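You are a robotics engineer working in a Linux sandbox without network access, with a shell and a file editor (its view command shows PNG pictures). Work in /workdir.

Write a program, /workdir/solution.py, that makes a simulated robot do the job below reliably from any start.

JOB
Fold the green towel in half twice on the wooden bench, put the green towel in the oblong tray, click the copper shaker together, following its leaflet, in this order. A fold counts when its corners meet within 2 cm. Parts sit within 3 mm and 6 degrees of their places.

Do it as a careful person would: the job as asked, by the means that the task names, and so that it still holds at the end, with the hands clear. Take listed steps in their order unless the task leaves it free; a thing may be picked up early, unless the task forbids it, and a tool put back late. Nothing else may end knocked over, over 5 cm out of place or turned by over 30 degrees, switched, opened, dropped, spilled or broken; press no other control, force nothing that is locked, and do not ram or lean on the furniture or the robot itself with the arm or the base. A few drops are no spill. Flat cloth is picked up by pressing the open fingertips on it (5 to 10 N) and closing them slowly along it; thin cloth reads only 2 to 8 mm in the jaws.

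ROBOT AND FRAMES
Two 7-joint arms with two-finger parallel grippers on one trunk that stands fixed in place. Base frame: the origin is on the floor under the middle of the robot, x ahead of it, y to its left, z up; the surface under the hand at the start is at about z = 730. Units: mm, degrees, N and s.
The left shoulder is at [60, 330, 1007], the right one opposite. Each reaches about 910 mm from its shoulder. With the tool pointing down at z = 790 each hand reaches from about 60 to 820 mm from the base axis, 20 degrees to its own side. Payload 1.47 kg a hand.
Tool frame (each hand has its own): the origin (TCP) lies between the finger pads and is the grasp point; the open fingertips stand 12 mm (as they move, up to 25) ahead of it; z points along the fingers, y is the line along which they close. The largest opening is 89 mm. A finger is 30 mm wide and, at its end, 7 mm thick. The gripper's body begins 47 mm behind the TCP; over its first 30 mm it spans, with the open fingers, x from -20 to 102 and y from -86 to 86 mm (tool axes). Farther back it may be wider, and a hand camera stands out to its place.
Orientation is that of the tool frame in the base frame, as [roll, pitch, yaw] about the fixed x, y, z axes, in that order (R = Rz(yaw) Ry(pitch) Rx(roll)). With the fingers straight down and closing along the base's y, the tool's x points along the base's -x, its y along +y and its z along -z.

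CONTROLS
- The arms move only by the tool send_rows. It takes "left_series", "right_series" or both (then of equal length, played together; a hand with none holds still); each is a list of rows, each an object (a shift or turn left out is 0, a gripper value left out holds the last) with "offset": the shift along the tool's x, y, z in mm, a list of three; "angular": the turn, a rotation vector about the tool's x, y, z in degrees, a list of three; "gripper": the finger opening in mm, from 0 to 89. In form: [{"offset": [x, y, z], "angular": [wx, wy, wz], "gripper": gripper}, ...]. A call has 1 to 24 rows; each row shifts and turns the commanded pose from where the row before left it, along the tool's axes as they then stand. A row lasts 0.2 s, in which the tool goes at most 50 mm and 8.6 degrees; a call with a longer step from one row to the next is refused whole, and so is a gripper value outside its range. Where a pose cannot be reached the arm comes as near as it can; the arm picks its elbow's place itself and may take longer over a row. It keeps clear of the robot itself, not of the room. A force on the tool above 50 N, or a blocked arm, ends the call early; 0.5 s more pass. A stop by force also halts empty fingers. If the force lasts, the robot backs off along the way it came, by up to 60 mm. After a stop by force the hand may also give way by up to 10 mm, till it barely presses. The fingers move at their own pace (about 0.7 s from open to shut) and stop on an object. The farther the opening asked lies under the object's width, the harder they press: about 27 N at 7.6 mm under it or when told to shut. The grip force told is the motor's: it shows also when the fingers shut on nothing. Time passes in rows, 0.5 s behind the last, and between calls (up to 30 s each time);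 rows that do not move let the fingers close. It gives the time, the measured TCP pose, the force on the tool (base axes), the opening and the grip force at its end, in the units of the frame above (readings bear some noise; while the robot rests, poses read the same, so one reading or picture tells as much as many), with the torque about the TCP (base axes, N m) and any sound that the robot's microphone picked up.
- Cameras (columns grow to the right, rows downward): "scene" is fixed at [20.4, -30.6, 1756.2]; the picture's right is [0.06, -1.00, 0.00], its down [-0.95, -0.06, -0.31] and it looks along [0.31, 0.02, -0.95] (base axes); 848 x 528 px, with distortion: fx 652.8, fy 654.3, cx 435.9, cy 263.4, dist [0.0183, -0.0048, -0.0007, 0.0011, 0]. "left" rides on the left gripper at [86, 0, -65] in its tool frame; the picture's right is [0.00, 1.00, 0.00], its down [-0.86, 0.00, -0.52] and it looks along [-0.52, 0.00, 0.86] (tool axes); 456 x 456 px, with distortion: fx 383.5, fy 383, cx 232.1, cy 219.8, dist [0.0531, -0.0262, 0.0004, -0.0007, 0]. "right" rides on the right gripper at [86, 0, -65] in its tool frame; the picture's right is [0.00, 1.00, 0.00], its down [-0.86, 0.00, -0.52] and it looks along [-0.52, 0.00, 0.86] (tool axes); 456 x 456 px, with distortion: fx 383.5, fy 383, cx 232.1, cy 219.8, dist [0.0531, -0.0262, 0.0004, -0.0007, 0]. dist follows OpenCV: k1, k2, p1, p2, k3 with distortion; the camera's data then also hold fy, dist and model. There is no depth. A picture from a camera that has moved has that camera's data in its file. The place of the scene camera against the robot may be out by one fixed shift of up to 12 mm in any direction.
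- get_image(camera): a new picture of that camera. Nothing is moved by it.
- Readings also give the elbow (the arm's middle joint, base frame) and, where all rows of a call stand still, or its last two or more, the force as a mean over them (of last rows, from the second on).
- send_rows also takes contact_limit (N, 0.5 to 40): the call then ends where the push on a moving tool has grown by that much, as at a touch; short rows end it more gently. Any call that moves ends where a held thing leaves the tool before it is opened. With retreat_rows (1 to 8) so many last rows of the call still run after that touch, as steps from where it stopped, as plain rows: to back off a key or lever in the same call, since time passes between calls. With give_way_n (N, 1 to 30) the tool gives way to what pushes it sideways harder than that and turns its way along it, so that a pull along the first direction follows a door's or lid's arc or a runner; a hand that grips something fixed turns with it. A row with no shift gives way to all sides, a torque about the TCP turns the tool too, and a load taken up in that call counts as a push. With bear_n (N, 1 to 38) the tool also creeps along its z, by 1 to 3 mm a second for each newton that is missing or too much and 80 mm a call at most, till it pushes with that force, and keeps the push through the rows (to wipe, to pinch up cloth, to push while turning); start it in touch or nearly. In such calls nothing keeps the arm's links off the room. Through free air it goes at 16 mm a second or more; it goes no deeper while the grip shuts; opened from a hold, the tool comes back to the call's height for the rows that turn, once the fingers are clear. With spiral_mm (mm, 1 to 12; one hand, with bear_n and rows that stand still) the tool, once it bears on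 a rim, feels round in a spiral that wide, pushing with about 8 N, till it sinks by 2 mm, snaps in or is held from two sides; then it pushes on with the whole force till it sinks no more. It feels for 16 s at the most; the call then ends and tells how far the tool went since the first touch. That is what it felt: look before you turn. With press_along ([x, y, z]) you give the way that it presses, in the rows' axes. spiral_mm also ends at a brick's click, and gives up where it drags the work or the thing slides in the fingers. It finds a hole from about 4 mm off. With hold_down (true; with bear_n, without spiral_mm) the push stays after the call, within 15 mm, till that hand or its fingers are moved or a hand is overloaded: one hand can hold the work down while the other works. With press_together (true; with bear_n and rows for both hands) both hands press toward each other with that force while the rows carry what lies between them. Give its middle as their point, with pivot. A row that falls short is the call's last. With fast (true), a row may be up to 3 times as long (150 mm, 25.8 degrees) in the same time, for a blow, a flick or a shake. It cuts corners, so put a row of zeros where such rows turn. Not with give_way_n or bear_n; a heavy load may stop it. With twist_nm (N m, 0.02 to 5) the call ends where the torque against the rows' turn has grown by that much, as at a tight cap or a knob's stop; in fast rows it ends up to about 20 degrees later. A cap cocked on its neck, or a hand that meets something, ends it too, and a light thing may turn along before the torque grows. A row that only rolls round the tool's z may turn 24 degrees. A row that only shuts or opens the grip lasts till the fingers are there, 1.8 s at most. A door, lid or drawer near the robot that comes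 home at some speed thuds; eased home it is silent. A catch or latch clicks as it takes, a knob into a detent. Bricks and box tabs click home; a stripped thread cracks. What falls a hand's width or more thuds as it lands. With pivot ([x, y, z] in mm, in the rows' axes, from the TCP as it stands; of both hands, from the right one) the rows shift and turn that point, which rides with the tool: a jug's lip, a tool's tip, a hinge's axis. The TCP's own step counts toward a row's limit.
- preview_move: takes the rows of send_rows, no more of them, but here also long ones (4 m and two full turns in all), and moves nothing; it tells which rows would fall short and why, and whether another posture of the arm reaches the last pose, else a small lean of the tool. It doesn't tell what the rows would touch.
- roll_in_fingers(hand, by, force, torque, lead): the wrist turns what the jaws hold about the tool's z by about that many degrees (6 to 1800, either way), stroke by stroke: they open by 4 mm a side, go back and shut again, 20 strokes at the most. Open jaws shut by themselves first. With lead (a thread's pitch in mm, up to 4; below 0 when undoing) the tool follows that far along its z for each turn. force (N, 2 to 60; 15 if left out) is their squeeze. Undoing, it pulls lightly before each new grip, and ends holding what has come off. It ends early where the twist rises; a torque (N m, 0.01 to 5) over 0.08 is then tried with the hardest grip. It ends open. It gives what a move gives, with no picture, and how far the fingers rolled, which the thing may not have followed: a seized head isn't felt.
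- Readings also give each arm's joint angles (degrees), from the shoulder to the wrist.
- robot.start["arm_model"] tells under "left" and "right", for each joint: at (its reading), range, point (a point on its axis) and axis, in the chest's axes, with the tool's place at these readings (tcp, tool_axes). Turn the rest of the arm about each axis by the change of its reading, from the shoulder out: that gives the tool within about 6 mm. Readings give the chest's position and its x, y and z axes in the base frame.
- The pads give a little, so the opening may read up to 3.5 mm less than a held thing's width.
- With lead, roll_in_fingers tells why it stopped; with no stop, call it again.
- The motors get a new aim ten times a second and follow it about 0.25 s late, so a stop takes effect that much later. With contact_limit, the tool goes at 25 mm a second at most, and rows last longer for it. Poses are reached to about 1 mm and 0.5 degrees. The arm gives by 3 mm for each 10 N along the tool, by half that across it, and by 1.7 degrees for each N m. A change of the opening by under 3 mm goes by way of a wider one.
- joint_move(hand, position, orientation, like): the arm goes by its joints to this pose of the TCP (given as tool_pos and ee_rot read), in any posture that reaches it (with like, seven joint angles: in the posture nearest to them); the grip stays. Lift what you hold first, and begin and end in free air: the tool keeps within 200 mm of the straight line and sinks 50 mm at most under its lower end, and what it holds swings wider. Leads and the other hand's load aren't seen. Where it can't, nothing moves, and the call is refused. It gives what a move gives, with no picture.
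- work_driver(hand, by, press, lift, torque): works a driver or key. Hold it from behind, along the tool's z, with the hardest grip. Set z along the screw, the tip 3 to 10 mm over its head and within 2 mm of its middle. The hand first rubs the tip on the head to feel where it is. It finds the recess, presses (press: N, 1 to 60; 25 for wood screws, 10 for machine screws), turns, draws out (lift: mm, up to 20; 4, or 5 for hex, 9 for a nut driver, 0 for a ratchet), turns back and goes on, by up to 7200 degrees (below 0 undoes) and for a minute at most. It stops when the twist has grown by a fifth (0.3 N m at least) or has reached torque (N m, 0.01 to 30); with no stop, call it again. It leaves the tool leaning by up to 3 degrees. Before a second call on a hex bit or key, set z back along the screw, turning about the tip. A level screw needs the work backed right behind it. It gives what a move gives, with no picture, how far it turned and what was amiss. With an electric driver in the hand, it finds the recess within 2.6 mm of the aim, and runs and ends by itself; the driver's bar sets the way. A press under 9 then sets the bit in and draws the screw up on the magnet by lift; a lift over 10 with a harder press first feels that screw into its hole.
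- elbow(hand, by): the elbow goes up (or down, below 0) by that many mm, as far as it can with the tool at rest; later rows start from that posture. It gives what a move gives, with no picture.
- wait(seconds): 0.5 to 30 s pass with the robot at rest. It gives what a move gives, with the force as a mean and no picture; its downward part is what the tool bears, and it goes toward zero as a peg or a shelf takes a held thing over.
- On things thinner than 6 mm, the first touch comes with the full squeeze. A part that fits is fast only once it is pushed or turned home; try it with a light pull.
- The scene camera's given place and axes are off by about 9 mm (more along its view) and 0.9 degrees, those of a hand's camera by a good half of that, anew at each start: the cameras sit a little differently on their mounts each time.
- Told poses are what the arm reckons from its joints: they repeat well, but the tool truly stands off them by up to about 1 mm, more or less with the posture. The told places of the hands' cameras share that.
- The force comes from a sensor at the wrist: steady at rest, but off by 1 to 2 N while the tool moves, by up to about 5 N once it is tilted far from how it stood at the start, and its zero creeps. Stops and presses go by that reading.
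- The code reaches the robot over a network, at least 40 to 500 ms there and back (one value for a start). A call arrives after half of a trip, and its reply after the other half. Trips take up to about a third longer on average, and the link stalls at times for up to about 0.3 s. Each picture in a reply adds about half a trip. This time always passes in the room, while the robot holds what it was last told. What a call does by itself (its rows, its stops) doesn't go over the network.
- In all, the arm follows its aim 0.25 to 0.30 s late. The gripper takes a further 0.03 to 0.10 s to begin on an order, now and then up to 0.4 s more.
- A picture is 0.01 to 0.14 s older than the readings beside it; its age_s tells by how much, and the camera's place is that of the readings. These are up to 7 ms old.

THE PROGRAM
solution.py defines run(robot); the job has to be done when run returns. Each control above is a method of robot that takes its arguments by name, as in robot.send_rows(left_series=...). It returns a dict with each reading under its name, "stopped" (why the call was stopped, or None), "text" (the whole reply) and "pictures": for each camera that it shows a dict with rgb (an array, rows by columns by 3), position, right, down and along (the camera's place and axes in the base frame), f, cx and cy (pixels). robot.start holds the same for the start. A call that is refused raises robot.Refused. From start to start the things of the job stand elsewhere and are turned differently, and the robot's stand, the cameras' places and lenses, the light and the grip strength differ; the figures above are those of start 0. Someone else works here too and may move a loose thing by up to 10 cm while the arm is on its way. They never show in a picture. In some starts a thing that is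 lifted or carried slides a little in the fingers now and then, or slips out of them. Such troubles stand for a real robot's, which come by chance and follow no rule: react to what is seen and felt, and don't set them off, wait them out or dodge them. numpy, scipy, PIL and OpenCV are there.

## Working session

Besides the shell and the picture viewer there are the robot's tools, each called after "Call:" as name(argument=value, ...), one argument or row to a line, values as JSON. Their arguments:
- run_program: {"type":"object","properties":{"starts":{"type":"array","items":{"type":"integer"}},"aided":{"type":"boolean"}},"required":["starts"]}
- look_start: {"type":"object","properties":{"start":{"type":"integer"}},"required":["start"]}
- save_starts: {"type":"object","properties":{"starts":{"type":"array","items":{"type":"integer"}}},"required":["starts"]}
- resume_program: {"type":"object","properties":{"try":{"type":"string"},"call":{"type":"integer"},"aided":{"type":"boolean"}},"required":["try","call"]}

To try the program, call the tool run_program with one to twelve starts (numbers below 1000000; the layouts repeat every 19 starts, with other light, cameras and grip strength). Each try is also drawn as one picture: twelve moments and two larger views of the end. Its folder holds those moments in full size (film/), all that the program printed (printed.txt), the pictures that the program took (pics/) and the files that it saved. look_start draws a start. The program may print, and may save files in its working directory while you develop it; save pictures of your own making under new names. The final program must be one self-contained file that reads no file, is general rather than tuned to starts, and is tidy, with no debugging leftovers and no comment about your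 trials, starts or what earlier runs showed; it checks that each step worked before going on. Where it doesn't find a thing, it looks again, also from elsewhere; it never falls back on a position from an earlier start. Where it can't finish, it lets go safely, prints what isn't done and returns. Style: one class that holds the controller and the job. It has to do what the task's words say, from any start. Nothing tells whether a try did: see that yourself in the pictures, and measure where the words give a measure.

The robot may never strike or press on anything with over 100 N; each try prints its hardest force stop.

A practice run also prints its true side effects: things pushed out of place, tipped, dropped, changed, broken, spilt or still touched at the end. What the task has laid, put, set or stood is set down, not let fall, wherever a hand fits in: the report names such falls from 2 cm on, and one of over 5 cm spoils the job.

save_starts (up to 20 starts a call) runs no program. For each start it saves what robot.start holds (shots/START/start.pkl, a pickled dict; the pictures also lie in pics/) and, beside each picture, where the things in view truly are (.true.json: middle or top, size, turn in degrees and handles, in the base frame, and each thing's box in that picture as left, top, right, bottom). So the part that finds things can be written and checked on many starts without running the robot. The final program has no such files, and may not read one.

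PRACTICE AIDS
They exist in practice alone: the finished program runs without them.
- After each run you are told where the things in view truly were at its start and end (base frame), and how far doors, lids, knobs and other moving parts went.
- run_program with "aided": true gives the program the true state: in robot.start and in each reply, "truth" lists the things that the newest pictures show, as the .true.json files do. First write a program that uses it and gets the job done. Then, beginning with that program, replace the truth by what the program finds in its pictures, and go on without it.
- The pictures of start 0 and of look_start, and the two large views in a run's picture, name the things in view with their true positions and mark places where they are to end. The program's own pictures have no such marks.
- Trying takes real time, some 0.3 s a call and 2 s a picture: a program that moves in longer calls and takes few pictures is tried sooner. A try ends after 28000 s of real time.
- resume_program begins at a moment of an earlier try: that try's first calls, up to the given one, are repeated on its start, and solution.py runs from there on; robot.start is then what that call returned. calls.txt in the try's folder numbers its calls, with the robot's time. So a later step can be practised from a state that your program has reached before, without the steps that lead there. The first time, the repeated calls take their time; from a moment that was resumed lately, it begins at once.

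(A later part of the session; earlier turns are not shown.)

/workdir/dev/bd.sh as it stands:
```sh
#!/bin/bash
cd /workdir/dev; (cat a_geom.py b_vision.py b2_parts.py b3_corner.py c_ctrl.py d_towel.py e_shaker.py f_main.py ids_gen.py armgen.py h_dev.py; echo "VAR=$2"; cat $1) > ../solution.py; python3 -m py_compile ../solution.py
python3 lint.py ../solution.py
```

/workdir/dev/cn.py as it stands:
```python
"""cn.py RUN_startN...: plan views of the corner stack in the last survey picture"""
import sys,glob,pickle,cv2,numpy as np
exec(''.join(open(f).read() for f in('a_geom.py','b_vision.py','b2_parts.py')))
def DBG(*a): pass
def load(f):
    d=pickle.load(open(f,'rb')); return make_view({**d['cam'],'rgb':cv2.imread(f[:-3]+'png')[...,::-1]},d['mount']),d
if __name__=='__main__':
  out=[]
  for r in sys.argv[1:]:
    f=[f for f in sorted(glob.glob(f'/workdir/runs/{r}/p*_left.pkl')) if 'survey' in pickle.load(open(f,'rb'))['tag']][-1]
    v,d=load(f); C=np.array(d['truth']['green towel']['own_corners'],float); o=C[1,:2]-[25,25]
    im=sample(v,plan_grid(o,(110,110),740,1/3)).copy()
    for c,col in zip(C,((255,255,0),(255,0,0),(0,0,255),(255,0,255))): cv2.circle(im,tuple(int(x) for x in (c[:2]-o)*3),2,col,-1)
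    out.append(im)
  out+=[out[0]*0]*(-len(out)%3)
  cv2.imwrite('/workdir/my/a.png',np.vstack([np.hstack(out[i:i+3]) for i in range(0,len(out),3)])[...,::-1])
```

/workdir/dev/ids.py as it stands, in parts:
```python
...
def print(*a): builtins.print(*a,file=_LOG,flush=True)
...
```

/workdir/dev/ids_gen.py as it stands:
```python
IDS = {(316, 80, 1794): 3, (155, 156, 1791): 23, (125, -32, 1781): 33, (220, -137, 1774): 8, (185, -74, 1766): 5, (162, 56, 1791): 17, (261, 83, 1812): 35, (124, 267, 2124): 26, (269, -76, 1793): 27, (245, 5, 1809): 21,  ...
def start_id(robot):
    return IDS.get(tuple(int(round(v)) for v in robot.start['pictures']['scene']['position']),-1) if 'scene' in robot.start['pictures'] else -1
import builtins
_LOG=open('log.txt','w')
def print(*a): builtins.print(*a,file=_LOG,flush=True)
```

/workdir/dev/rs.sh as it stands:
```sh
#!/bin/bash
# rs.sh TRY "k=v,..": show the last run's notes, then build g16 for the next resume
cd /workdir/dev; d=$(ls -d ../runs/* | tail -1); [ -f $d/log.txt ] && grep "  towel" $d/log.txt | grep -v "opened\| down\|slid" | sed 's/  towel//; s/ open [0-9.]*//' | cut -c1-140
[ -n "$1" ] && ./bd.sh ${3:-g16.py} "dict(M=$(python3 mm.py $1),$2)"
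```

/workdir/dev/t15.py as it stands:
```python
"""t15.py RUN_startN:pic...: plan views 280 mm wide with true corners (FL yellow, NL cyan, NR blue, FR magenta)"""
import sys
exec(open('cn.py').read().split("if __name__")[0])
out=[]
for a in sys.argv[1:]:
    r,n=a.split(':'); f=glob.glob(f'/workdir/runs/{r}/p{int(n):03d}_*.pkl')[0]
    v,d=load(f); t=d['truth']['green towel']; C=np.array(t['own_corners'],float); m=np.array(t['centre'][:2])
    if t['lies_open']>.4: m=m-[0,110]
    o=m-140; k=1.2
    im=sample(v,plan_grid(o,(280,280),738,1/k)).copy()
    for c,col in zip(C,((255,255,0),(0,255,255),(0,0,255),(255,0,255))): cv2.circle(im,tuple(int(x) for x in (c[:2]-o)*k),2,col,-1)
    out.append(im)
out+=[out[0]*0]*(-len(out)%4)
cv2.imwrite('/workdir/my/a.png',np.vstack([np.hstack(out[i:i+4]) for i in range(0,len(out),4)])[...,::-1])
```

```bash
cd /workdir/dev; cat a_geom.py c_ctrl.py b3_corner.py; cat ev.py
```

```text
"""Fold the towel twice, lay it in the tray and click the shaker together.

Lengths are in mm and angles in degrees, in the robot's base frame. A pose is the vector
[x, y, z, heading, tilt x, tilt y]: the heading is the way the hand camera stands out, and the
tilt is a rotation vector that leans the fingers away from straight down.
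"""
from collections import namedtuple
from types import SimpleNamespace

import cv2
import numpy as np
from scipy.optimize import least_squares
from scipy.spatial import cKDTree
from scipy.spatial.transform import Rotation

HANDS = ("left", "right")
SIDE = {"left": 1, "right": -1}
OTHER = {"left": "right", "right": "left"}
BENCH_Z = 730.0
LAYER = 1.5
CLOTH_Z = BENCH_Z + LAYER
REACH = 718.0
OPEN = 89.0
CLEAR = 185.0
CAMERA_PLACE = np.array([86.0, 0.0, -65.0])
CAMERA_SLANT = 31.2
HAND_BOXES = [[(-22, -86, -120), (22, 86, -42)], [(0, -32, -110), (104, 32, -47)], [(-46, -46, -300), (46, 46, -80)]]
RAISE = 72.0
MOUNT_SPREAD = np.array([5.0, 5.0, 8.0, 0.5, 0.5, 0.5])
FOLD_SLACK = 22.0
ARCH = np.linspace(0.0, 1.0, 16)
# The pinches tried in turn on the end of the once folded towel: depth, lane, tilt, greatest thickness in the jaws.
END_PINCHES = ((40, 66, 0.5, 9.3), (44, 72, 0.5, 9.3), (40, 60, 0.5, 14), (47, 66, 2.0, 14))
TRAY_SIZE = np.array([268.0, 203.0])
TRAY_CORNER = 14.0
TRAY_FLOOR_Z = BENCH_Z + 4.0
TRAY_RIM_Z = BENCH_Z + 20.0

# The shaker's parts in the leaflet's order. rings: radius and height of the circles that make the outline;
# lip: those of its sharpest edge, across which the colour `mix` rises outward; seat: the foot's height in
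# the finished shaker; hold: how far above the foot the fingertips end; rests: the tilts at which it can lie
# with another outline than upright; marked: whether its top has dark marks, if only they tell it from its foot.
Part = namedtuple("Part", "name colour size rings lip mix seat hold snaps rests marked", defaults=(False, (), None))
PARTS = (
    Part("boot", "black", 58, rings=[(29, 0), (29, 18)], lip=[(29, 0), (29, 18)], mix=(1, 1, 1),
         seat=0.0, hold=4.0),
    Part("tin", "copper", 58, rings=[(22.5, 0), (29, 88)], lip=[(27.5, 88)], mix=(1, 0, 0),
         seat=4.0, hold=60.0, rests=(86, 180)),
    Part("strainer", "pale", 58, rings=[(25, 0), (29, 13.5)], lip=[(29, 13)], mix=(1, 0, -1),
         seat=80.0, hold=7.0, marked=True),
    Part("dome", "copper", 63, rings=[(31.5, 0), (31, 12), (25, 25), (14, 43)], lip=[(11.5, 43)], mix=(1, 0, -1),
         seat=81.5, hold=2.5, snaps=True, rests=(118, 180)),
    Part("cap", "copper", 34, rings=[(17, 0), (16.5, 19)], lip=[(17, 0), (16.5, 18)], mix=(0, 1, 1),
         seat=113.0, hold=5.0, snaps=True, rests=(91,), marked=False),
)


# ---------------------------------------------------------------- geometry

def wrap(angle, period=360.0):
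    return (angle + period / 2) % period - period / 2


def bearing(v):
    return float(np.degrees(np.arctan2(v[1], v[0])))


def direction(angle):
    return np.array([np.cos(np.radians(angle)), np.sin(np.radians(angle))])


def across(v):
    return np.array([-v[1], v[0]])


def unit(v):
    return np.asarray(v, float) / np.linalg.norm(v)


def distance(a, b):
    return float(np.hypot(a[0] - b[0], a[1] - b[1]))


def pose(xy, z, heading, tilt=(0.0, 0.0)):
    return np.array([xy[0], xy[1], z, heading, tilt[0], tilt[1]], float)


def shifted(p, xy=(0.0, 0.0), z=0.0):
    return p + np.array([xy[0], xy[1], z, 0.0, 0.0, 0.0])


def lean(toward, angle):
    """The tilt that points the fingers by `angle` toward the bearing `toward`."""
    return -across(direction(toward)) * angle


def axes(p):
    upright = Rotation.from_euler("xz", [180.0, p[3]], degrees=True)
    return (Rotation.from_rotvec([p[4], p[5], 0.0], degrees=True) * upright).as_matrix()


def tips(opening):
    """How far the fingertips stand ahead of the TCP; they swing forward as the jaws shut."""
    return float(np.sqrt(55.0 ** 2 - (opening / 2 - 9.5) ** 2) - 30.0)


def view_pose(target, height, heading, slant=0.0):
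    """The pose from which the hand camera, `height` above the bench, looks at `target`."""
    p = pose((0, 0), 0, heading, lean(heading, CAMERA_SLANT - slant))
    camera = np.append(target[:2] + direction(heading) * height * np.tan(np.radians(slant)), BENCH_Z + height)
    p[:3] = camera - axes(p) @ CAMERA_PLACE
    return p


def circle(count):
    return direction(np.arange(count) * 360.0 / count).T


def room(p, opening, points):
    """The least distance of these points from the hand at this pose; below 0 inside it."""
    boxes = np.array([[(-15, -opening / 2 - 14, -40), (15, opening / 2 + 14, tips(opening))]] + HAND_BOXES)
    local = ((points - p[:3]) @ axes(p))[:, None]
    return float(np.maximum(boxes[:, 0] - local, local - boxes[:, 1]).max(-1).min(initial=1000.0))

class Job:
    """The controller of both arms and the steps of the job."""

    def __init__(self, robot):
        self.robot = robot
        self.state = robot.start
        self.arm_model = robot.start["arm_model"]
        self.chest = np.array(robot.start["chest position"], float)
        self.shoulder = {hand: self.chest[:2] + self.arm_model[hand]["point"][0][:2] for hand in HANDS}
        self.mount = {camera: np.zeros(6) for camera in ("scene",) + HANDS}
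        self.tray = None
        self.places = {}
        self.leaflet = np.zeros((0, 2))
        self.snaps = 0
        self.left_to_do = ["folding the towel twice", "putting it in the tray", "clicking the shaker together"]

    # ------------------------------------------------------------ controller

    def call(self, control, **arguments):
        reply = getattr(self.robot, control)(**arguments)
        if "left_tool_pos" in reply:
            self.state = reply
        self.snaps += any(line.startswith("heard") and "snap" in line for line in reply["text"].splitlines())
        return reply

    def picture(self, camera):
        return self.call("get_image", camera=camera)["pictures"][camera]

    def look(self, camera):
        return make_view(self.picture(camera), self.mount[camera])

    def width(self, hand):
        return self.state[hand + "_grip_width"]

    def azimuth(self, hand, xy):
        return bearing(np.asarray(xy[:2]) - self.shoulder[hand])

    def unwound(self, hand, p):
        """The pose with its heading counted so that turning to it never crosses the wrist's end stop."""
        out = self.azimuth(hand, p)
        return pose(p, p[2], out + wrap(p[3] - out), p[4:])

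    def where(self, hand):
        turn = Rotation.from_euler("xyz", self.state[hand + "_ee_rot"], degrees=True)
        tilt = Rotation.align_vectors([turn.as_matrix()[:, 2]], [[0.0, 0.0, -1.0]])[0]
        place = self.state[hand + "_tool_pos"]
        heading = bearing((tilt.inv() * turn).as_matrix()[:, 0])
        return self.unwound(hand, pose(place, place[2], heading, tilt.as_rotvec(degrees=True)))

    def move(self, paths, step=45.0, turn=7.0, **options):
        """Take each hand through its list of (pose, opening), in step; False if that was cut short."""
        at = {hand: self.where(hand) for hand in paths}
        rows = {hand: [] for hand in paths}
        for points in zip(*paths.values()):
            goal = {hand: self.unwound(hand, p) for hand, (p, _) in zip(paths, points)}
            ways = [goal[hand] - at[hand] for hand in paths]
            count = 1 + int(max(max(np.linalg.norm(way[:3]) / step, np.linalg.norm(way[3:]) / turn) for way in ways))
            for hand, (_, opening) in zip(paths, points):
                stations = np.linspace(at[hand], goal[hand], count + 1)
                for a, b in zip(stations, stations[1:]):
                    row = {"offset": (axes(a).T @ (b - a)[:3]).tolist(),
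                           "angular": Rotation.from_matrix(axes(a).T @ axes(b)).as_rotvec(degrees=True).tolist()}
                    if opening is not None:
                        row["gripper"] = float(opening)
                    rows[hand].append(row)
            at = goal
        for first in range(0, max(map(len, rows.values())), 24):
            series = {hand + "_series": rows[hand][first:first + 24] for hand in rows}
            reply = self.call("send_rows", **series, **options)
            if reply["stopped"] or "out of reach" in reply["text"]:
                return False
        return True

    def posture(self, hand, p):
        """Joint angles that reach the pose with the elbow up, and by how much they miss it."""
        model = self.arm_model[hand]
        p = self.unwound(hand, p)
        out, wanted, sign = self.azimuth(hand, p), axes(p), np.sign(model["axis"][0][2])

        def miss(angles):
            tcp, frame = np.array(model["tcp"], float), np.array(model["tool_axes"], float).T
            for k in reversed(range(7)):
                turn = Rotation.from_rotvec(unit(model["axis"][k]) * (angles[k] - model["at"][k]), degrees=True)
                tcp, frame = model["point"][k] + turn.apply(tcp - model["point"][k]), turn.as_matrix() @ frame
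            return np.r_[self.chest + tcp - p[:3], 200 * (frame - wanted).ravel(), 0.05 * angles[2]]

        low, high = np.array(model["range"]).T
        guess = np.clip([sign * out, 0.0, 0.0, 100.0, 0.0, 70.0, -sign * (p[3] - out)], low + 1, high - 1)
        fit = least_squares(miss, guess, bounds=(low, high), max_nfev=30)
        return fit.x, float(np.linalg.norm(fit.fun[:-1]))

    def swing(self, hand, *choices):
        """Go through free air to the first of these poses that the arm can take; False if there is none."""
        for p in choices:
            angles, miss = self.posture(hand, p)
            if miss > 5.0:
                continue
            try:
                reply = self.call("joint_move", hand=hand, position=p[:3].tolist(), like=angles.tolist(),
                                  orientation=Rotation.from_matrix(axes(p)).as_euler("xyz", degrees=True).tolist())
            except self.robot.Refused:
                if self.move({hand: [(p, None)]}):
                    return True
            else:
                if not reply["stopped"]:
                    return True
        return False

    def rise(self, hands, height=220.0):
        """Lift these hands straight up to that height above the bench."""
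        for _ in range(2):
            low = {hand: self.where(hand) for hand in hands if self.where(hand)[2] < BENCH_Z + height - 8}
            if low:
                self.move({hand: [(pose(p, BENCH_Z + height, p[3], p[4:]), None)] for hand, p in low.items()})

    def grip(self, hands, opening):
        if any(abs(self.width(hand) - opening) > 3 for hand in hands):
            self.move({hand: [(self.where(hand), opening)] * 3 for hand in hands})

    def park(self, hand):
        self.rise([hand])
        place = pose(self.shoulder[hand] + [240.0, SIDE[hand] * 140.0], BENCH_Z + 320, 0.0)
        if np.abs(self.where(hand) - place).max() > 10:
            self.swing(hand, place)

    def view_from_above(self, hand, target, height, heading=0.0, slant=3.0):
        """Aim the hand camera at `target`, from another side if the arm cannot do it from this one."""
        self.rise([hand])
        self.grip([hand], OPEN)
        out = self.azimuth(hand, target)
        self.swing(hand, view_pose(target, height, heading, slant),
                   *(view_pose(target, height, out, other) for other in (0.0, 15.0, -15.0, -30.0)))
        return self.picture(hand)



def weave(view, origin, first, second, size, z):
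    """A plan of the towel's pattern, free of shading, that runs from `origin` along two directions."""
    steps = plan_grid((0, 0), size, 0.0)
    points = origin + steps[..., :1] * first + steps[..., 1:2] * second
    return chroma(sample(view, at_height(points, z)), 1.3)[0]


def see_top_corner(towel, flat, z):
    """Where the corner that lay near and right on the `flat` towel now lies, at the near right of the folded one.

    It is found by the pattern round it. As that repeats, a good match close to the outline's corner goes first.
    """
    pattern = weave(flat.view, corner(flat, -1, -1) + 4 * (flat.left + flat.ahead), flat.left, flat.ahead,
                    (88, 44), CLOTH_Z)
    tip, matches = corner(towel, -1, -1), []
    for turn in range(-18, 19, 2):
        ahead = direction(bearing(towel.ahead) + turn)
        origin = tip - 12 * (ahead + across(ahead))
        scores = cv2.matchTemplate(weave(towel.view, origin, ahead, across(ahead), (140, 112), z), pattern,
                                   cv2.TM_CCOEFF_NORMED)
        matches += [(scores[v, u], origin + (u - 4) * ahead + (v - 4) * across(ahead))
                    for v, u in np.argwhere(scores == cv2.dilate(scores, disc(8)))]
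    DBG("match", *[f"{s:.2f}{(p - tip).round().astype(int).tolist()}" for s, p in sorted(matches, key=lambda m: -m[0]) if s >= max(m[0] for m in matches if distance(m[1], p) < 20)][:3])
    close = [(score, place) for score, place in matches if score > 0.6 and distance(place, tip) < 30]
    return max(close or matches, key=lambda match: match[0])[1]


def shortfall(towel, top):
    """The way from the upper layer's corner `top` out to the near and right edges of the layers under it."""
    close = towel.outline[np.linalg.norm(towel.outline - corner(towel, -1, -1), axis=1) < 25] - top
    return sum(way * (close @ way).min() for way in (towel.ahead, towel.left))
"""ev.py RUN..: spans at fold 1, fold 2, tray, after each nudge; widths; result"""
import re,sys,glob,numpy as np
for r in sys.argv[1:]:
  for d in sorted(glob.glob(f'/workdir/runs/{r}_*')):
    o=''
    for l in open(d+'/log.txt'):
        if 'dbg short' in l: o+=' v'+str([int(float(x)) for x in re.findall(r'-?[\d.]+',l)]).replace(' ','')
        if l.startswith(('FAIL','ALL OK')): o+=' '+l.strip()
        if not l.startswith('  towel'): continue
        t=l.split()[1]; v=[np.array(eval(x)) for x in re.findall(r'(?:NL|NR) (\[[^\]]*\])',l)]
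        if t.startswith('pinched'): o+=' p'+re.search(r'w\[([^\]]*)',l)[1].replace(' ','')
        if t.startswith('freed'): o+=' freed'
        if t.startswith('FOLD1'): o+=f' F1:{max(np.linalg.norm(v[1]),np.linalg.norm(v[3])):.0f}'
        if t[:4] in('TRAY','EVEN') or t.startswith('FOLD2'): o+=f' {t[0]}:{l.split()[-2]}'+str(v[2][:2].tolist()).replace(' ','')
    print(d.split('start')[-1],o)
```

Call:
resume_program(
  try="084_start58",
  call=90,
  aided=true,
)

```text
start 58: the program ran to its end; ended at 234 s after 26 calls; force stops 0; side effects: none; picture: runs/085_start58/film.png
truly, at the start (base frame, mm): green towel middle [537.0, 39.0, 731.0], its own corners [[690.0, 255.0, 731.0], [390.0, 253.0, 731.0], [390.0, -170.0, 731.0], [690.0, -166.0, 732.0]], 100% lying open; wooden bench top [649.0, -251.0, 730.0], turned 90.0 degrees; shaker boot middle [499.0, -354.0, 739.0], turned -81.0 degrees; shaker tin middle [654.0, -279.0, 774.0], turned 81.0 degrees; strainer middle [495.0, -266.0, 737.0], turned -4.0 degrees; shaker dome middle [405.0, -267.0, 751.0], turned -80.0 degrees; shaker cap middle [381.0, -362.0, 739.0], turned -176.0 degrees; blue box right front ear middle [413.0, -504.0, 731.0], turned to -0.0 degrees (shut 90.0, open 0.0); blue box inner wall middle [528.0, -451.0, 731.0], turned to 0.0 degrees (shut 90.0, open 0.0); blue box wall top middle [528.0, -478.0, 731.0], turned to -0.0 degrees (shut 90.0, open 0.0); blue box front wall middle [528.0, -505.0, 731.0], turned to -0.0 degrees (shut 90.0, open 0.0); blue box right side middle [413.0, -616.0, 731.0], turned to 0.0 degrees (shut 90.0, open 0.0); blue box left front ear middle [644.0, -504.0, 731.0], turned to -0.0 degrees (shut 90.0, open 0.0); oblong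 tray middle [541.0, 354.0, 740.0], turned -89.0 degrees; blue box middle [528.0, -616.0, 731.0], turned -180.0 degrees; brandy middle [712.0, -429.0, 739.0], turned -90.0 degrees
truly, at the end (base frame, mm): green towel middle [537.0, 351.0, 746.0], its own corners [[456.0, 287.0, 737.0], [462.0, 289.0, 735.0], [455.0, 290.0, 742.0], [452.0, 285.0, 739.0]], 19% lying open; wooden bench top [649.0, -251.0, 730.0], turned 90.0 degrees; tray top [542.0, 362.0, 734.0], turned -92.0 degrees; shaker boot middle [499.0, -354.0, 739.0], turned -81.0 degrees; shaker tin middle [654.0, -279.0, 774.0], turned 81.0 degrees; strainer middle [495.0, -266.0, 737.0], turned -4.0 degrees; shaker dome middle [405.0, -267.0, 751.0], turned -80.0 degrees; shaker cap middle [381.0, -362.0, 739.0], turned -176.0 degrees; oblong tray middle [542.0, 362.0, 740.0], turned -92.0 degrees; ring handle middle [505.0, 580.0, 760.0], turned 90.0 degrees; green shot cup middle [590.0, 580.0, 758.0], turned 90.0 degrees; blue box right front ear middle [413.0, -504.0, 731.0], turned to -0.0 degrees (shut 90.0, open 0.0); yellow shot cup middle [670.0, 580.0, 758.0], turned 90.0 degrees; blue box right side middle [413.0, -616.0, 731.0], turned to 0.0 degrees (shut 90.0, open 0.0); blue shot cup middle [590.0, 655.0, 758.0], turned 90.0 degrees; blue box wall top middle [528.0, -478.0, 731.0], turned to -0.0 degrees (shut 90.0, open 0.0)
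truly, parts that move: blue box right front ear turns from 90 (shut) to 0 (open) degrees: -0 at the start, -0 to -0 on the way, -0 at the end; blue box inner wall turns from 90 (shut) to 0 (open) degrees: 0 at the start, 0 to 0 on the way, 0 at the end; blue box wall top turns from 90 (shut) to 0 (open) degrees: -0 at the start, -0 to -0 on the way, -0 at the end; blue box front wall turns from 90 (shut) to 0 (open) degrees: -0 at the start, -0 to -0 on the way, -0 at the end; blue box right side turns from 90 (shut) to 0 (open) degrees: 0 at the start, 0 to 0 on the way, 0 at the end; blue box left front ear turns from 90 (shut) to 0 (open) degrees: -0 at the start, -0 to -0 on the way, -0 at the end; blue box right back ear turns from 90 (shut) to 0 (open) degrees: 0 at the start, 0 to 0 on the way, 0 at the end; blue box left side turns from 90 (shut) to 0 (open) degrees: 0 at the start, 0 to 0 on the way, 0 at the end
```

```bash
cd /workdir/dev; ./rs.sh 069_start43 "D=72,lane=-27,yaws=[15]*5,h=36,pitch=10" g17.py; python3 dr.py 085; cat dr.py lp.sh
```

```text
 before NL [437, 11, 731] FL-NL [-3, -3, 2] NR-NL [-4, 2, 8] FR-NR [-5, -6, -5] top 750 span 10 10
 pinched w[8.5] NL [441, 7, 731] FL-NL [-3, -3, 2] NR-NL [-2, -2, 8] FR-NR [-6, -5, -5] top 767 span 11 11
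 lifted w7.1 NL [443, 11, 731] FL-NL [-4, -4, 2] NR-NL [-3, -3, 6] FR-NR [-5, -4, -3] top 798 span 11 11
 dragged w7.1 NL [453, 277, 735] FL-NL [-6, -1, 2] NR-NL [-8, 0, 6] FR-NR [-2, -4, -2] top 803 span 11 11
 TRAY NL [462, 289, 735] FL-NL [-6, -2, 2] NR-NL [-7, 1, 7] FR-NR [-3, -5, -3] top 777 span 11 11
"""dr.py RUN..: the last six left pictures of each run in a row"""
import sys,glob,cv2,numpy as np
rows=[np.hstack([cv2.resize(cv2.imread(f),(220,220),interpolation=cv2.INTER_AREA) for f in sorted(glob.glob(f'/workdir/runs/{r}_*/p0*_left.png'))[-6:]]) for r in sys.argv[1:]]
cv2.imwrite('/workdir/my/a.png',np.vstack(rows))
#!/bin/bash
# lp.sh RUN..: plan view of each run's last left picture
cd /workdir/dev; a=""; for r in "$@"; do for d in ../runs/${r}*; do f=$(ls $d/p*_left.pkl | tail -1); n=$(basename $f | cut -c2-4); a="$a $(basename $d):$((10#$n))"; done; done; python3 t15.py $a
```

View /workdir/my/a.png

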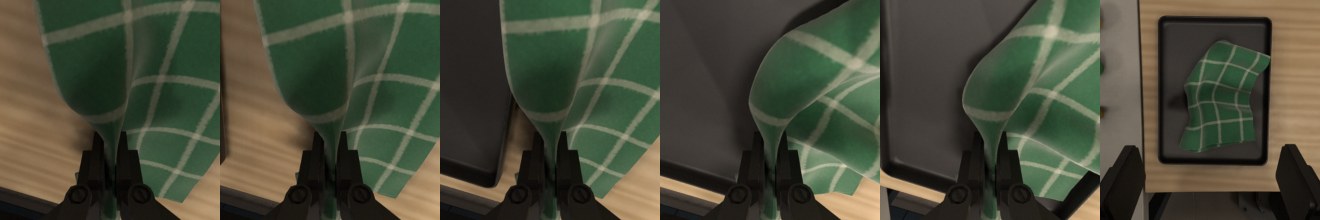

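```bash
cd /workdir/dev; cat m1.py h_dev.py bd.sh mkfinal.py; python3 - <<'E'
import glob,pickle,numpy as np
for d in sorted(glob.glob('/workdir/runs/084_*')):
    f=sorted(glob.glob(d+'/p*_scene.pkl'))
    if f:
        p=pickle.load(open(f[0],'rb')); print(d[-8:],np.round(p['position']))
E
grep -h "dbg rest" ../runs/084_*/log.txt | tr '\n' ' '
```

```text
def run(robot):
    s=Dev(robot); s.V={**VAR.get('all',{}),**VAR.get(s.k,{})}; print(s.k,s.V)
    try: s.do(); print('ALL OK')
    except (RuntimeError,robot.Refused) as e: print('FAIL',e)
    s.stand_clear()

import time, pickle
class Dev(Job):
    npic=0; ncall=0; t0=time.time()
    def __init__(s,robot):
        s.k=start_id(robot)
        if 'arm_model' not in robot.start: robot.start['arm_model']=ARM
        super().__init__(robot); s.truth={}; s.learn(robot.start)
    def learn(s,reply):
        for t in reply.get('truth') or []: s.truth[t['name']]=t
    def tagof(s):
        import sys
        f=sys._getframe(2); n=[]
        while f and len(n)<2:
            if f.f_code.co_name not in('call','move','swing','picture','look','<listcomp>','<dictcomp>'): n.append(f.f_code.co_name)
            f=f.f_back
        return '<'.join(n)
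    def call(s,control,**a):
        tag=s.tagof()
        try: reply=super().call(control,**a)
        except s.robot.Refused as e:
            print('REFUSED',tag,control,str(e)[:300]); raise
        s.learn(reply); s.ncall+=1
        if control=='get_image':
            cam=a['camera']; p=dict(reply['pictures'][cam]); s.npic+=1
            name=f'p{s.npic:03d}_{cam}'
            cv2.imwrite(name+'.png',p.pop('rgb')[...,::-1])
            pickle.dump(dict(cam=p,state={k:v for k,v in s.state.items() if k not in('pictures','truth','arm_model')},truth=dict(s.truth),tag=tag,mount=s.mount[cam]),open(name+'.pkl','wb'))
            print(f'#{s.ncall} PIC',name,tag)
        elif control!='preview_move':
            hs=[h for h in HANDS if h+'_series' in a or a.get('hand')==h]
            L=reply; I=lambda v:[int(round(x)) for x in v]
            print(f"#{s.ncall} [{tag}] {'' if control=='send_rows' else control}{'B' if 'bear_n' in a else ''} t={L['time_s']}",' | '.join(f"{h[0]} {np.round(s.where(h)[:3],1).tolist()} {I(s.where(h)[3:])} F{L[h+'_force']} w{L[h+'_grip_width']} g{L[h+'_grasp_force']} J{I(L[h+'_joint angles'])} M{L[h+'_moment']}" for h in hs))
            ex=[l for l in L['text'].split('\n') if not l.startswith(("left_","right_","chest","time_s","left joints","right joints"))]
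            if ex: print('    !!',' / '.join(ex)[:500])
        return reply
    def corners(s):
        return np.array(s.truth['green towel']['own_corners'],float) if 'green towel' in s.truth else np.zeros((4,3))
    def note(s,tag):
        if 'green towel' not in s.truth: return 0
        if not any(t['name']=='green towel' for t in s.state.get('truth') or []): tag+='(stale)'
        t=s.truth['green towel']; C=s.corners(); d=max(np.linalg.norm(a-b) for a in C for b in C); e=max(distance(a,b) for a in C for b in C)
        I=lambda v:[int(round(x)) for x in v]
        print('  towel',tag,'NL',I(C[1]),'FL-NL',I(C[0]-C[1]),'NR-NL',I(C[2]-C[1]),'FR-NR',I(C[3]-C[2]),'top',int(t.get('top_z',0)),'open',t['lies_open'],'span',round(d),round(e))
        return d
    def pt(s,tag,*ps):
        o=[]
        for p in ps:
            t=s.truth.get(NAMES[p.name])
            if t: o.append(f"{p.name} {[int(x) for x in t['centre'][:2]+t['foot_top_z']]} t{t['tilt']}"+(f" err{(s.places[p.name]-t['centre'][:2]).round(1).tolist()}" if tag[:2] in('si','su') else ''))
        print('  parts',tag,' | '.join(o))
    V={}; dropped=()
    def bring_part(s,part,top,around,clearing):
        n=s.V.get('tip',{}).get(part.name,0)
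        if n:
            if not {part.name,top.name}<=set(s.places): s.find_parts(top,around)
            pts=s.obstacles(top,part); here=s.places[part.name]; out=s.azimuth('right',here); spot=clearing+[0,-70]; az=s.azimuth('right',spot)-85
            g=max((waist_grasp(part,0,here,h,-28) for h in out+np.arange(-120,121,15)),key=lambda p:min(room(p,part.size+18,pts),20)-abs(p[3]-out)/30)
            for i in range(n):
                s.rise(['right']); s.swing('right',pose(g,950,g[3],g[4:])); r=waist_grasp(part,(91,180)[i],spot,az,(63,68)[i])
                if s.pick(part,g,False):
                    s.move({'right':[(p,None) for p in(shifted(g,z=8),pose(g,900,g[3]),pose(r,900,az),shifted(r,z=40))]},step=20); s.lower(shifted(r,z=-15),3,3)
                s.let_go(part); s.pt('INJECT',part); g=waist_grasp(part,91,np.array(s.truth[NAMES[part.name]]['centre'][:2]),az,-21)
            s.places={}
        return super().bring_part(part,top,around,clearing)
    def drop(s,part,way):
        how=s.V.get('drop',{}).get(part.name)
        if how is None or part.name in s.dropped: return way
        s.dropped+=(part.name,); g=way[0]
        if how==0: pts=[(p,None) for p in way[:2]]+[((way[1]*2+way[2])/3,None),(way[2],89),(way[2],89)]
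        else:
            a=pose(g,g[2]+110,g[3],lean(g[3],how)); pts=[(g,None),(pose(g,a[2],g[3]),None),(a,None),(a,89),(a,89)]
        s.move({'right':pts},step=20); s.move({'right':[(s.where('right'),part.size-20)]*6}); s.pt('INJECT',part)
        return [s.where('right')]
    def note_tray(s,t):
        if 'tray' in s.truth: print('  tray err',(t.middle-s.truth['tray']['top'][:2]).round(),round(bearing(t.ahead)-wrap(s.truth['tray']['yaw']+90,180)),s.truth['tray']['top'][:2])
    def bias(s,part): return s.V.get('off',0)*direction(s.k*47+PARTS.index(part)*100)
def DBG(*a): print('   dbg',*[np.round(x,2) if not isinstance(x,str) else x for x in a])
NAMES=dict(boot='shaker boot',tin='shaker tin',strainer='strainer',dome='shaker dome',cap='shaker cap')
FF=0.8; TWIST=0
#!/bin/bash
cd /workdir/dev; (cat a_geom.py b_vision.py b2_parts.py b3_corner.py c_ctrl.py d_towel.py e_shaker.py f_main.py ids_gen.py armgen.py h_dev.py; echo "VAR=$2"; cat $1) > ../solution.py; python3 -m py_compile ../solution.py
python3 lint.py ../solution.py
import re
s=''.join(open(f).read() for f in 'a_geom.py b_vision.py b3_corner.py b2_parts.py c_ctrl.py d_towel.py e_shaker.py f_main.py g_run.py'.split())
s=s.replace(' + self.bias(part)','').replace('if self.V.get("shaker", 1): ','')
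s=''.join(l for l in s.splitlines(True) if not re.match(r'\s*(DBG\(|self\.note\(|self\.note_tray\(|self\.pt\(|way = self\.drop\()',l))
s=re.sub(r'\n{4,}','\n\n\n',s)
assert not re.search(r'DBG|self\.V\b|note|self\.pt|truth|bias',s)
open('/workdir/solution.py','w').write(s); compile(s,'s','exec')
for i,l in enumerate(s.split('\n'),1):
    if len(l)>120 or l!=l.rstrip(): print('LONG',i,len(l),l.strip()[:70])
print(s.count('\n'),'lines')
   dbg rest 11.7    dbg rest 10.77    dbg rest 5.0    dbg rest 52.24    dbg rest 94.37    dbg rest 999    dbg rest 80.0    dbg rest 71.7    dbg rest 999    dbg rest 999    dbg rest 60.21    dbg rest 999    dbg rest 61.19    dbg rest 65.12    dbg rest 999 Traceback (most recent call last):
  File "<stdin>", line 5, in <module>
KeyError: 'position'
```

```bash
cd /workdir/dev; python3 ev.py 069 084; grep -H "dbg match\|dbg inside" ../runs/069_*/log.txt ../runs/084_*/log.txt | sed 's/..\/runs\///; s/\/log.txt//; s/ *dbg//' | cut -c1-110
```

```text
38  p5.3,4.0 F1:14 p6.5 F:12[-1,-2] p8.7 T:19[11,9] v[-16,-10] ALL OK
39  p2.8,2.8 F1:10 p6.4 F:15[-10,-7] p9.7 T:12[7,-3] v[-5,-9] ALL OK
40  p3.5,2.7 F1:10 p3.5 p3.5 p3.9 p4.3 FAIL the two layers of the towel's end do not come into the jaws
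41  p3.1,3.1 F1:8 p6.8 F:11[-6,-5] p13.2 T:14[11,-2] v[-3,-9] ALL OK
42  p3.2,3.5 F1:10 p10.9 F:153[5,-151] FAIL the corners of the second fold do not meet
43  p2.7,4.1 F1:8 p7.3 F:12[-9,1] p8.9 T:11[4,-2] v[-11,-6] ALL OK
44  p2.8,2.3 F1:11 p6.9 F:13[-9,-3] p11.3 T:10[1,1] v[0,-16] E:12[3,-8] v[-2,-10] ALL OK
45  p2.7,2.7 F1:10 p5.1 F:12[-6,-1] p8.5 T:8[-1,5] v[-4,-8] ALL OK
46  p2.7,2.7 F1:6 p6.1 F:9[-5,-1] p4.8 T:8[0,-2] v[-4,-6] ALL OK
47  p2.6,2.6 F1:18 p8.2 F:10[-3,3] p7.3 T:20[6,17] v[-5,-56] E:25[12,-11] v[-8,-36] E:17[11,-11] v[-19,-17] FAIL the towel's corners no longer meet
48  freed p2.9,2.9 F1:17 p6.4 F:11[-1,-1] p6.1 T:15[9,-2] v[-6,-7] ALL OK
49  p3.6,2.8 F1:10 p6.4 F:14[-9,0] p7.2 T:11[5,0] v[-10,-7] ALL OK
40  p3.1,2.7 F1:12 p8.6 p2.3 F:108[-23,-63] p7.0 T:105[49,-31] v[-34,-29] E:103[41,-51] v[-35,-13] E:103[39,-52] v[-36,-9] FAIL the towel's corners no longer meet
42  p3.5,3.2 F1:11 p9.1 F:8[0,-2] p7.7 T:9[4,0] v[-11,0] ALL OK
50  p3.6,3.6 F1:13 p8.1 F:15[7,7] p9.6 T:19[-9,14] p9.9 T:37[25,12] v[-18,-40] E:35[15,-9] v[-17,-38] E:44[15,-36] v[-16,-36] E:55[14,-44] v[-20,-28] FAIL the towel's corners no longer meet
51  p3.0,3.0 F1:9 p6.7 F:14[-12,0] p7.8 T:13[1,-11] v[-14,0] ALL OK
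52  p4.1,2.9 F1:11 p7.9 F:10[1,-1] p7.9 T:16[12,-4] v[-22,-1] FAIL the towel's corners no longer meet
53  p3.6,2.8 F1:9 p7.1 F:11[-3,3] p5.6 T:12[2,-7] v[-12,-1] ALL OK
54  p2.9,2.9 F1:11 p7.9 F:7[0,0] p8.8 T:13[10,0] v[-4,-42] E:24[4,-22] v[-10,-1] ALL OK
55  p2.8,2.8 F1:7 p6.4 F:12[-4,4] p7.6 T:12[-2,-7] v[-8,-1] ALL OK
56  p4.8,2.7 F1:9 p6.9 F:10[-1,-3] p7.2 T:13[9,1] v[-18,-1] ALL OK
57  p2.9,2.3 F1:18 p9.3 p7.2 F:15[-1,-7] p7.5 T:24[11,18] v[-17,-14] FAIL the towel's corners no longer meet
58  p2.7,2.7 F1:12 p6.8 F:11[3,5] p8.2 T:24[19,-3] v[-22,-10] FAIL the towel's corners no longer meet
66  p3.2,3.6 F1:15 p7.6 F:13[3,5] p7.6 T:10[0,-3] v[-9,-6] ALL OK
069_start38: inside 0.86 [154.12 205.01 133.24]
069_start38: match 0.90[16, 5] 0.87[18, 46] 0.34[40, 16]
069_start39: inside -19.0 [197.34 200.16 133.96]
069_start39: match 0.95[6, 4] 0.95[1, 44] 0.68[34, 53]
069_start41: inside -13.0 [135.94 205.29 140.07]
069_start41: match 0.97[4, 2] 0.96[-1, 42] 0.57[32, 51]
069_start43: inside -15.61 [122.15 214.28 146.09]
069_start43: match 0.98[12, 2] 0.97[9, 43] 0.06[-27, 29]
069_start44: inside -21.11 [159.15 198.   135.34]
069_start44: match 0.94[0, 11] 0.85[1, 51] 0.72[36, 15]
069_start44: match 0.96[4, 4] 0.94[2, 45] 0.68[37, 52]
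069_start45: inside -10.28 [177.37 207.18 145.58]
069_start45: match 0.96[8, 44] 0.96[4, 4] 0.73[43, 46]
069_start46: inside -21.43 [155.16 191.17 142.27]
069_start46: match 0.96[0, 43] 0.91[6, 3] 0.70[33, 54]
069_start47: inside -15.88 [195.31 182.33 157.09]
069_start47: match 0.89[-2, 54] 0.69[3, 14] 0.34[37, -14]
069_start47: match 0.95[9, 28] 0.80[15, -9] 0.57[2, 59]
069_start47: match 0.92[20, 10] 0.76[2, 48] 0.43[12, -18]
069_start48: inside -21.05 [157.32 201.09 142.51]
069_start48: match 0.96[4, 43] 0.94[6, 2] 0.59[37, 51]
069_start49: inside -15.12 [155.82 210.15 142.71]
069_start49: match 0.98[12, 2] 0.96[5, 41] 0.28[37, 52]
084_start40: inside -15.65 [175.18 206.49 136.4 ]
084_start40: match 0.54[33, 28] 0.38[-6, -15] 0.34[36, -7]
084_start40: match 0.85[35, 11] 0.66[21, 49] 0.41[35, -17]
084_start40: match 0.79[35, 8] 0.73[23, 45] 0.32[35, -18]
084_start42: inside -3.6 [177.9  181.18 144.5 ]
084_start42: match 0.90[7, 41] 0.75[9, -2] 0.52[42, 45]
084_start50: inside 2.94 [169.64 166.31 139.01]
084_start50: inside -7.86 [150.48 159.62 120.1 ]
084_start50: match 0.45[16, 37] 0.42[29, -18] 0.36[21, 3]
084_start50: match 0.67[16, 37] 0.50[39, 50] 0.49[28, -1]
084_start50: match 0.77[17, 28] 0.51[10, 58] 0.46[38, 42]
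084_start50: match 0.81[4, 55] 0.80[21, 17] 0.55[38, -9]
084_start51: inside -11.59 [186.45 188.47 131.38]
084_start51: match 0.67[9, 37] 0.63[12, -4] 0.42[43, 43]
084_start52: inside -6.76 [190.   170.   126.48]
084_start52: match 0.58[20, 0] 0.53[5, 55] 0.15[36, 52]
084_start53: inside -4.6 [152.12 173.37 136.  ]
084_start53: match 0.77[5, 41] 0.69[10, -1] 0.35[39, 50]
084_start54: inside -3.79 [202.02 165.6  134.08]
084_start54: match 0.70[0, 40] 0.54[47, 26] 0.50[11, -1]
084_start54: match 0.87[-4, 41] 0.74[5, -1] 0.43[29, 52]
084_start55: inside -11.58 [184.69 179.2  139.09]
084_start55: match 0.77[5, 1] 0.73[1, 42] 0.38[36, 5]
084_start56: inside 1.09 [180.74 181.22 143.06]
084_start56: match 0.82[9, 41] 0.69[16, -2] 0.35[41, 48]
084_start57: inside -18.49 [186.   194.06 144.06]
084_start57: match 0.82[16, 13] 0.70[12, 54] 0.32[32, -19]
084_start58: inside -20.24 [192.94 203.02 135.18]
084_start58: match 0.71[22, 8] 0.63[12, 48] 0.37[35, -18]
084_start66: inside -12.38 [167.71 216.   113.  ]
084_start66: match 0.99[10, -1] 0.64[9, 38] 0.03[-28, 20]
```

```bash
cd /workdir/dev; cat st.py | head -20; python3 st.py 069 084; python3 - <<'E'
import glob,pickle,numpy as np
for d in sorted(glob.glob('/workdir/runs/0[5-8]*_*')):
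    f=sorted(glob.glob(d+'/p*_scene.pkl'))
    if f:
        p=pickle.load(open(f[0],'rb'))['cam']
        if p['position'][2]<1650 or abs(p['position'][1])>150: print(d[-11:],np.round(p['position']))
E
grep -H "dbg rest" ../runs/0[5-8]*/log.txt | awk '$NF<40' | sed 's/..\/runs\///; s/\/log.txt//; s/ *dbg rest//' | tr '\n' ' '
```

```text
"""st.py RUN...: corner offsets (FL, FR, NR against NL) per stage"""
import re,sys,glob,numpy as np
def P(l):
    v=[eval(x) for x in re.findall(r'(?:NL|NR) (\[[^\]]*\])',l)]; NL,FL,NR,FR=map(np.array,v); return NL,np.array([FL,NR+FR,NR]),int(l.split()[-2])
S={k:[] for k in('FOLD1','FOLD2','pre','TRAY')}; verbose='-v' in sys.argv
for r in [a for a in sys.argv[1:] if a!='-v']:
  for d in sorted(glob.glob(f'/workdir/runs/{r}_*')):
    g={}; ty=None
    for l in open(d+'/log.txt'):
        if 'tray err' in l: ty=eval(l[l.rindex('['):])
        if not l.startswith('  towel'): continue
        t=l.split()[1].replace('(stale)','')
        if t in('FOLD1','FOLD2','TRAY'): g[t]=P(l)
        if t=='slid' and 'FOLD2' in g: g['pre']=P(l)
    if 'FOLD1' in g: o=g['FOLD1'][1]; g['FOLD1']=(0,np.array([o[0],o[1]-o[2],0*o[2]]),int(max(np.linalg.norm(o[0]),np.linalg.norm(o[1]-o[2]))))
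    for k in g: S[k].append(np.append(g[k][1].ravel(),g[k][2]))
    if 'TRAY' in g: print(d.split('/')[-1].replace('start',''),'spans',[g[k][2] for k in S],'NL in tray',(g['TRAY'][0]-[*ty,730]).astype(int),*([str(g[k][1].tolist()).replace(' ','') for k in('pre','TRAY')] if verbose else []))
np.set_printoptions(precision=1,suppress=True,linewidth=150)
for k,v in S.items(): print(k,len(v),'mean',np.mean(v,0),'sd',np.std(v,0))
069_38 spans [13, 12, 12, 19] NL in tray [-101  -68    5]
069_39 spans [9, 15, 16, 12] NL in tray [-87 -73   5]
069_41 spans [7, 11, 11, 14] NL in tray [-88 -65   5]
069_43 spans [8, 12, 12, 11] NL in tray [-90 -61   5]
069_44 spans [11, 13, 12, 10] NL in tray [-90 -64   5]
069_45 spans [9, 12, 12, 8] NL in tray [-97 -64   5]
069_46 spans [6, 9, 8, 8] NL in tray [-77 -69   5]
069_47 spans [18, 10, 17, 20] NL in tray [-79 -82   5]
069_48 spans [17, 11, 11, 15] NL in tray [-94 -68   5]
069_49 spans [10, 14, 14, 11] NL in tray [-83 -71   5]
084_40 spans [11, 108, 103, 105] NL in tray [-109  -40    5]
084_42 spans [11, 8, 9, 9] NL in tray [-104  -58    5]
084_50 spans [12, 15, 55, 37] NL in tray [-78 -55   5]
084_51 spans [9, 14, 14, 13] NL in tray [-97 -44   5]
084_52 spans [11, 10, 10, 16] NL in tray [-91 -61   5]
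084_53 spans [9, 11, 12, 12] NL in tray [-90 -53   5]
084_54 spans [11, 7, 24, 13] NL in tray [-83 -73   5]
084_55 spans [7, 12, 12, 12] NL in tray [-91 -49   5]
084_56 spans [9, 10, 10, 13] NL in tray [-102  -63    5]
084_57 spans [17, 15, 15, 24] NL in tray [-97 -78   5]
084_58 spans [12, 11, 10, 24] NL in tray [-96 -65   5]
084_66 spans [14, 13, 12, 10] NL in tray [-98 -55   5]
FOLD1 24 mean [-3.6  1.   5.8 -2.9  6.9  6.5  0.   0.   0.  10.8] sd [3.1 2.3 1.7 4.6 2.6 2.1 0.  0.  0.  3.1]
FOLD2 23 mean [-4.2  1.5  2.  -3.   0.2  3.5 -3.7 -9.5  7.9 22. ] sd [ 3.   2.2  0.9 11.7 20.4  1.5  6.4 33.   2.4 34.2]
pre 22 mean [-1.3 -6.8  1.8  0.3 -8.3  3.1  4.2 -9.3  8.6 18.7] sd [ 2.4  6.1  1.  20.2  8.7  1.9  8.8 13.5  5.5 20.7]
TRAY 22 mean [-3.  -0.7  1.9  1.3 -1.5  3.8  8.8 -0.6  7.6 18.9] sd [ 2.7  5.2  0.7 20.3  8.4  1.9 10.9  9.8  1.8 19.9]
052_start20 [ 253. -188. 1760.]
052_start23 [ 155.  156. 1791.]
052_start26 [ 124.  267. 2124.]
052_start28 [ 286.  289. 1762.]
055_start20 [ 253. -188. 1760.]
057_start28 [ 286.  289. 1762.]
057_start32 [ 352.  156. 1789.]
65_start118 [ 144. -835. 1153.]
66_start118 [ 144. -835. 1153.]
68_start118 [ 144. -835. 1153.]
069_start39 [ 374. -703. 1436.]
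069_start40 [ 108.  888. 1070.]
069_start41 [ 326.  190. 1772.]
069_start46 [ 187.  246. 2094.]
069_start47 [ 262.  256. 1765.]
084_start40 [ 108.  888. 1070.]
084_start50 [ 369. -249. 1768.]
084_start53 [ 238.  181. 1799.]
084_start54 [ 210.  270. 1789.]
084_start66 [ 293.  178. 1784.]
052_start19: 71.7 [21. 15.] 5.9 052_start20: 75.43 [10.  2.] 6.1 052_start21: 999 [0. 0.] 3.1 052_start22: 59.0 [23. 35.] 6.4 052_start23: 71.45 [0. 0.] 6.4 052_start24: 999 [0. 0.] 6.4 052_start25: 70.34 [14.  5.] 6.1 052_start26: 999 [0. 0.] 5.3 052_start27: 61.03 [ 9. 43.] 5.3 052_start28: 999 [0. 0.] 4.5 052_start29: 76.32 [14.  3.] 6.0 052_start30: 63.32 [32. 21.] 8.1 057_start22: 999 [0. 0.] 6.1 057_start25: 65.52 [23.  4.] 4.7 057_start28: 999 [0. 0.] 6.7 057_start29: 93.11 [0. 0.] 3.6 057_start30: 97.94 [0. 0.] 4.1 057_start31: 52.17 [15. -9.] 6.4 057_start32: 44.15 [ 9. 14.] 4.8 057_start33: 70.58 [7. 9.] 6.4 057_start34: 999 [0. 0.] 5.9 057_start35: 999 [0. 0.] 10.1 057_start36: 80.41 [0. 0.] 5.6 057_start37: 999 [0. 0.] 6.4 069_start38: 56.3 [32. -8.] 5.9 069_start39: 61.0 [ 3. 16.] 6.0 069_start40: 8.25 [ 13. -16.] 3.5 069_start40: 9.22 [  4. -16.] 3.5 069_start40: 9.22 [-2. -7.] 3.9 069_start40: 9.22 [  4. -12.] 4.3 069_start41: 68.01 [0. 0.] 4.3 069_start42: 72.56 [0. 0.] 10.9 069_start43: 70.88 [15. -6.] 4.9 069_start44: 62.03 [-10.  13.] 4.8 069_start45: 999 [0. 0.] 5.1 069_start46: 44.27 [30.  5.] 5.1 069_start47: 999 [0. 0.] 7.9 069_start48: 999 [0. 0.] 5.1 069_start49: 65.12 [-7. 10.] 4.8 084_start40: 11.7 084_start40: 10.77 084_start40: 5.0 
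```

```bash
cd /workdir/dev; cp d_towel.py d_towel_084.py; grep -n "def make_view" -A14 b_vision.py; cat ed.py; grep -n "def start_id" -A8 ids_gen.py | cut -c1-200
```

```text
4:def make_view(picture, mount=np.zeros(6)):
5-    """A picture with its camera model; `mount` corrects the camera's place and turn."""
6-    told = Rotation.from_matrix(np.array([picture[k] for k in ("right", "down", "along")], float).T)
7-    return SimpleNamespace(
8-        rgb=np.ascontiguousarray(picture["rgb"]),
9-        matrix=np.array([[picture["f"], 0, picture["cx"]],
10-                         [0, picture.get("fy", picture["f"]), picture["cy"]], [0, 0, 1.0]]),
11-        dist=np.array(picture.get("dist", np.zeros(5)), float),
12-        position=np.array(picture["position"], float) + told.apply(mount[:3]),
13-        frame=(told * Rotation.from_rotvec(mount[3:], degrees=True)).as_matrix())
14-
15-
16-def at_height(xy, z):
17-    xy = np.asarray(xy, float)
18-    return np.concatenate([xy, np.full(xy.shape[:-1] + (1,), float(z))], -1)
def sub(f,*prs):
    s=open(f).read()
    for a,b in zip(prs[::2],prs[1::2]):
        assert a in s,(f,a); s=s.replace(a,b)
    open(f,'w').write(s)
2:def start_id(robot):
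3-    return IDS.get(tuple(int(round(v)) for v in robot.start['pictures']['scene']['position']),-1) if 'scene' in robot.start['pictures'] else -1
4-import builtins
5-_LOG=open('log.txt','w')
6-def print(*a): builtins.print(*a,file=_LOG,flush=True)
7-
```

```bash
cd /workdir/dev; cat t10.py; grep -n "def plan_grid" -A8 b_vision.py
```

```text
from cn import *
import cn
L=[]
def DBG(*a): L.append(a)
exec(open('b3_corner.py').read())
def pk(r,cam): return [(f,pickle.load(open(f,'rb'))) for f in sorted(glob.glob(f'{r}/p*_{cam}.pkl'))]
for r in [d for a in sys.argv[1:] for d in sorted(glob.glob(f'/workdir/runs/{a}*'))]:
    if ' TRAY' not in open(r+'/log.txt').read(): continue
    v,d=load([f for f,d in pk(r,'right') if 'survey' in d['tag'] and d['truth']['green towel']['lies_open']>0.9][-1]); flat=see_towel(v,d['truth']['green towel']['centre'][:2])
    v,d=load([f for f,d in pk(r,'left') if 'survey' in d['tag']][-1]); T=d['truth']['green towel']; C=np.array(T['own_corners']); t=see_towel(v,T['centre'][:2],740)
    p=see_top_corner(t,flat,741); tip=corner(t,-1,-1); I=lambda a:str(np.round(a).astype(int).tolist()).replace(' ','')
    print(r[14:].replace('start',''),'span',int(max(np.linalg.norm(a-b) for a in C for b in C)),'err',I(p-C[2,:2]),'short',I(-shortfall(t,p)),'true',I((C[2]-C.min(0))[:2]),end=' | ')
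48:def plan_grid(origin, size, z, scale=1.0):
49-    """The points of a plan view at height z: x along the columns, y along the rows."""
50-    x, y = np.meshgrid(origin[0] + np.arange(0, size[0], scale), origin[1] + np.arange(0, size[1], scale))
51-    return at_height(np.dstack([x, y]), z)
52-
53-
54-def disc(radius):
55-    return cv2.getStructuringElement(cv2.MORPH_ELLIPSE, (2 * radius + 1, 2 * radius + 1))
56-
```

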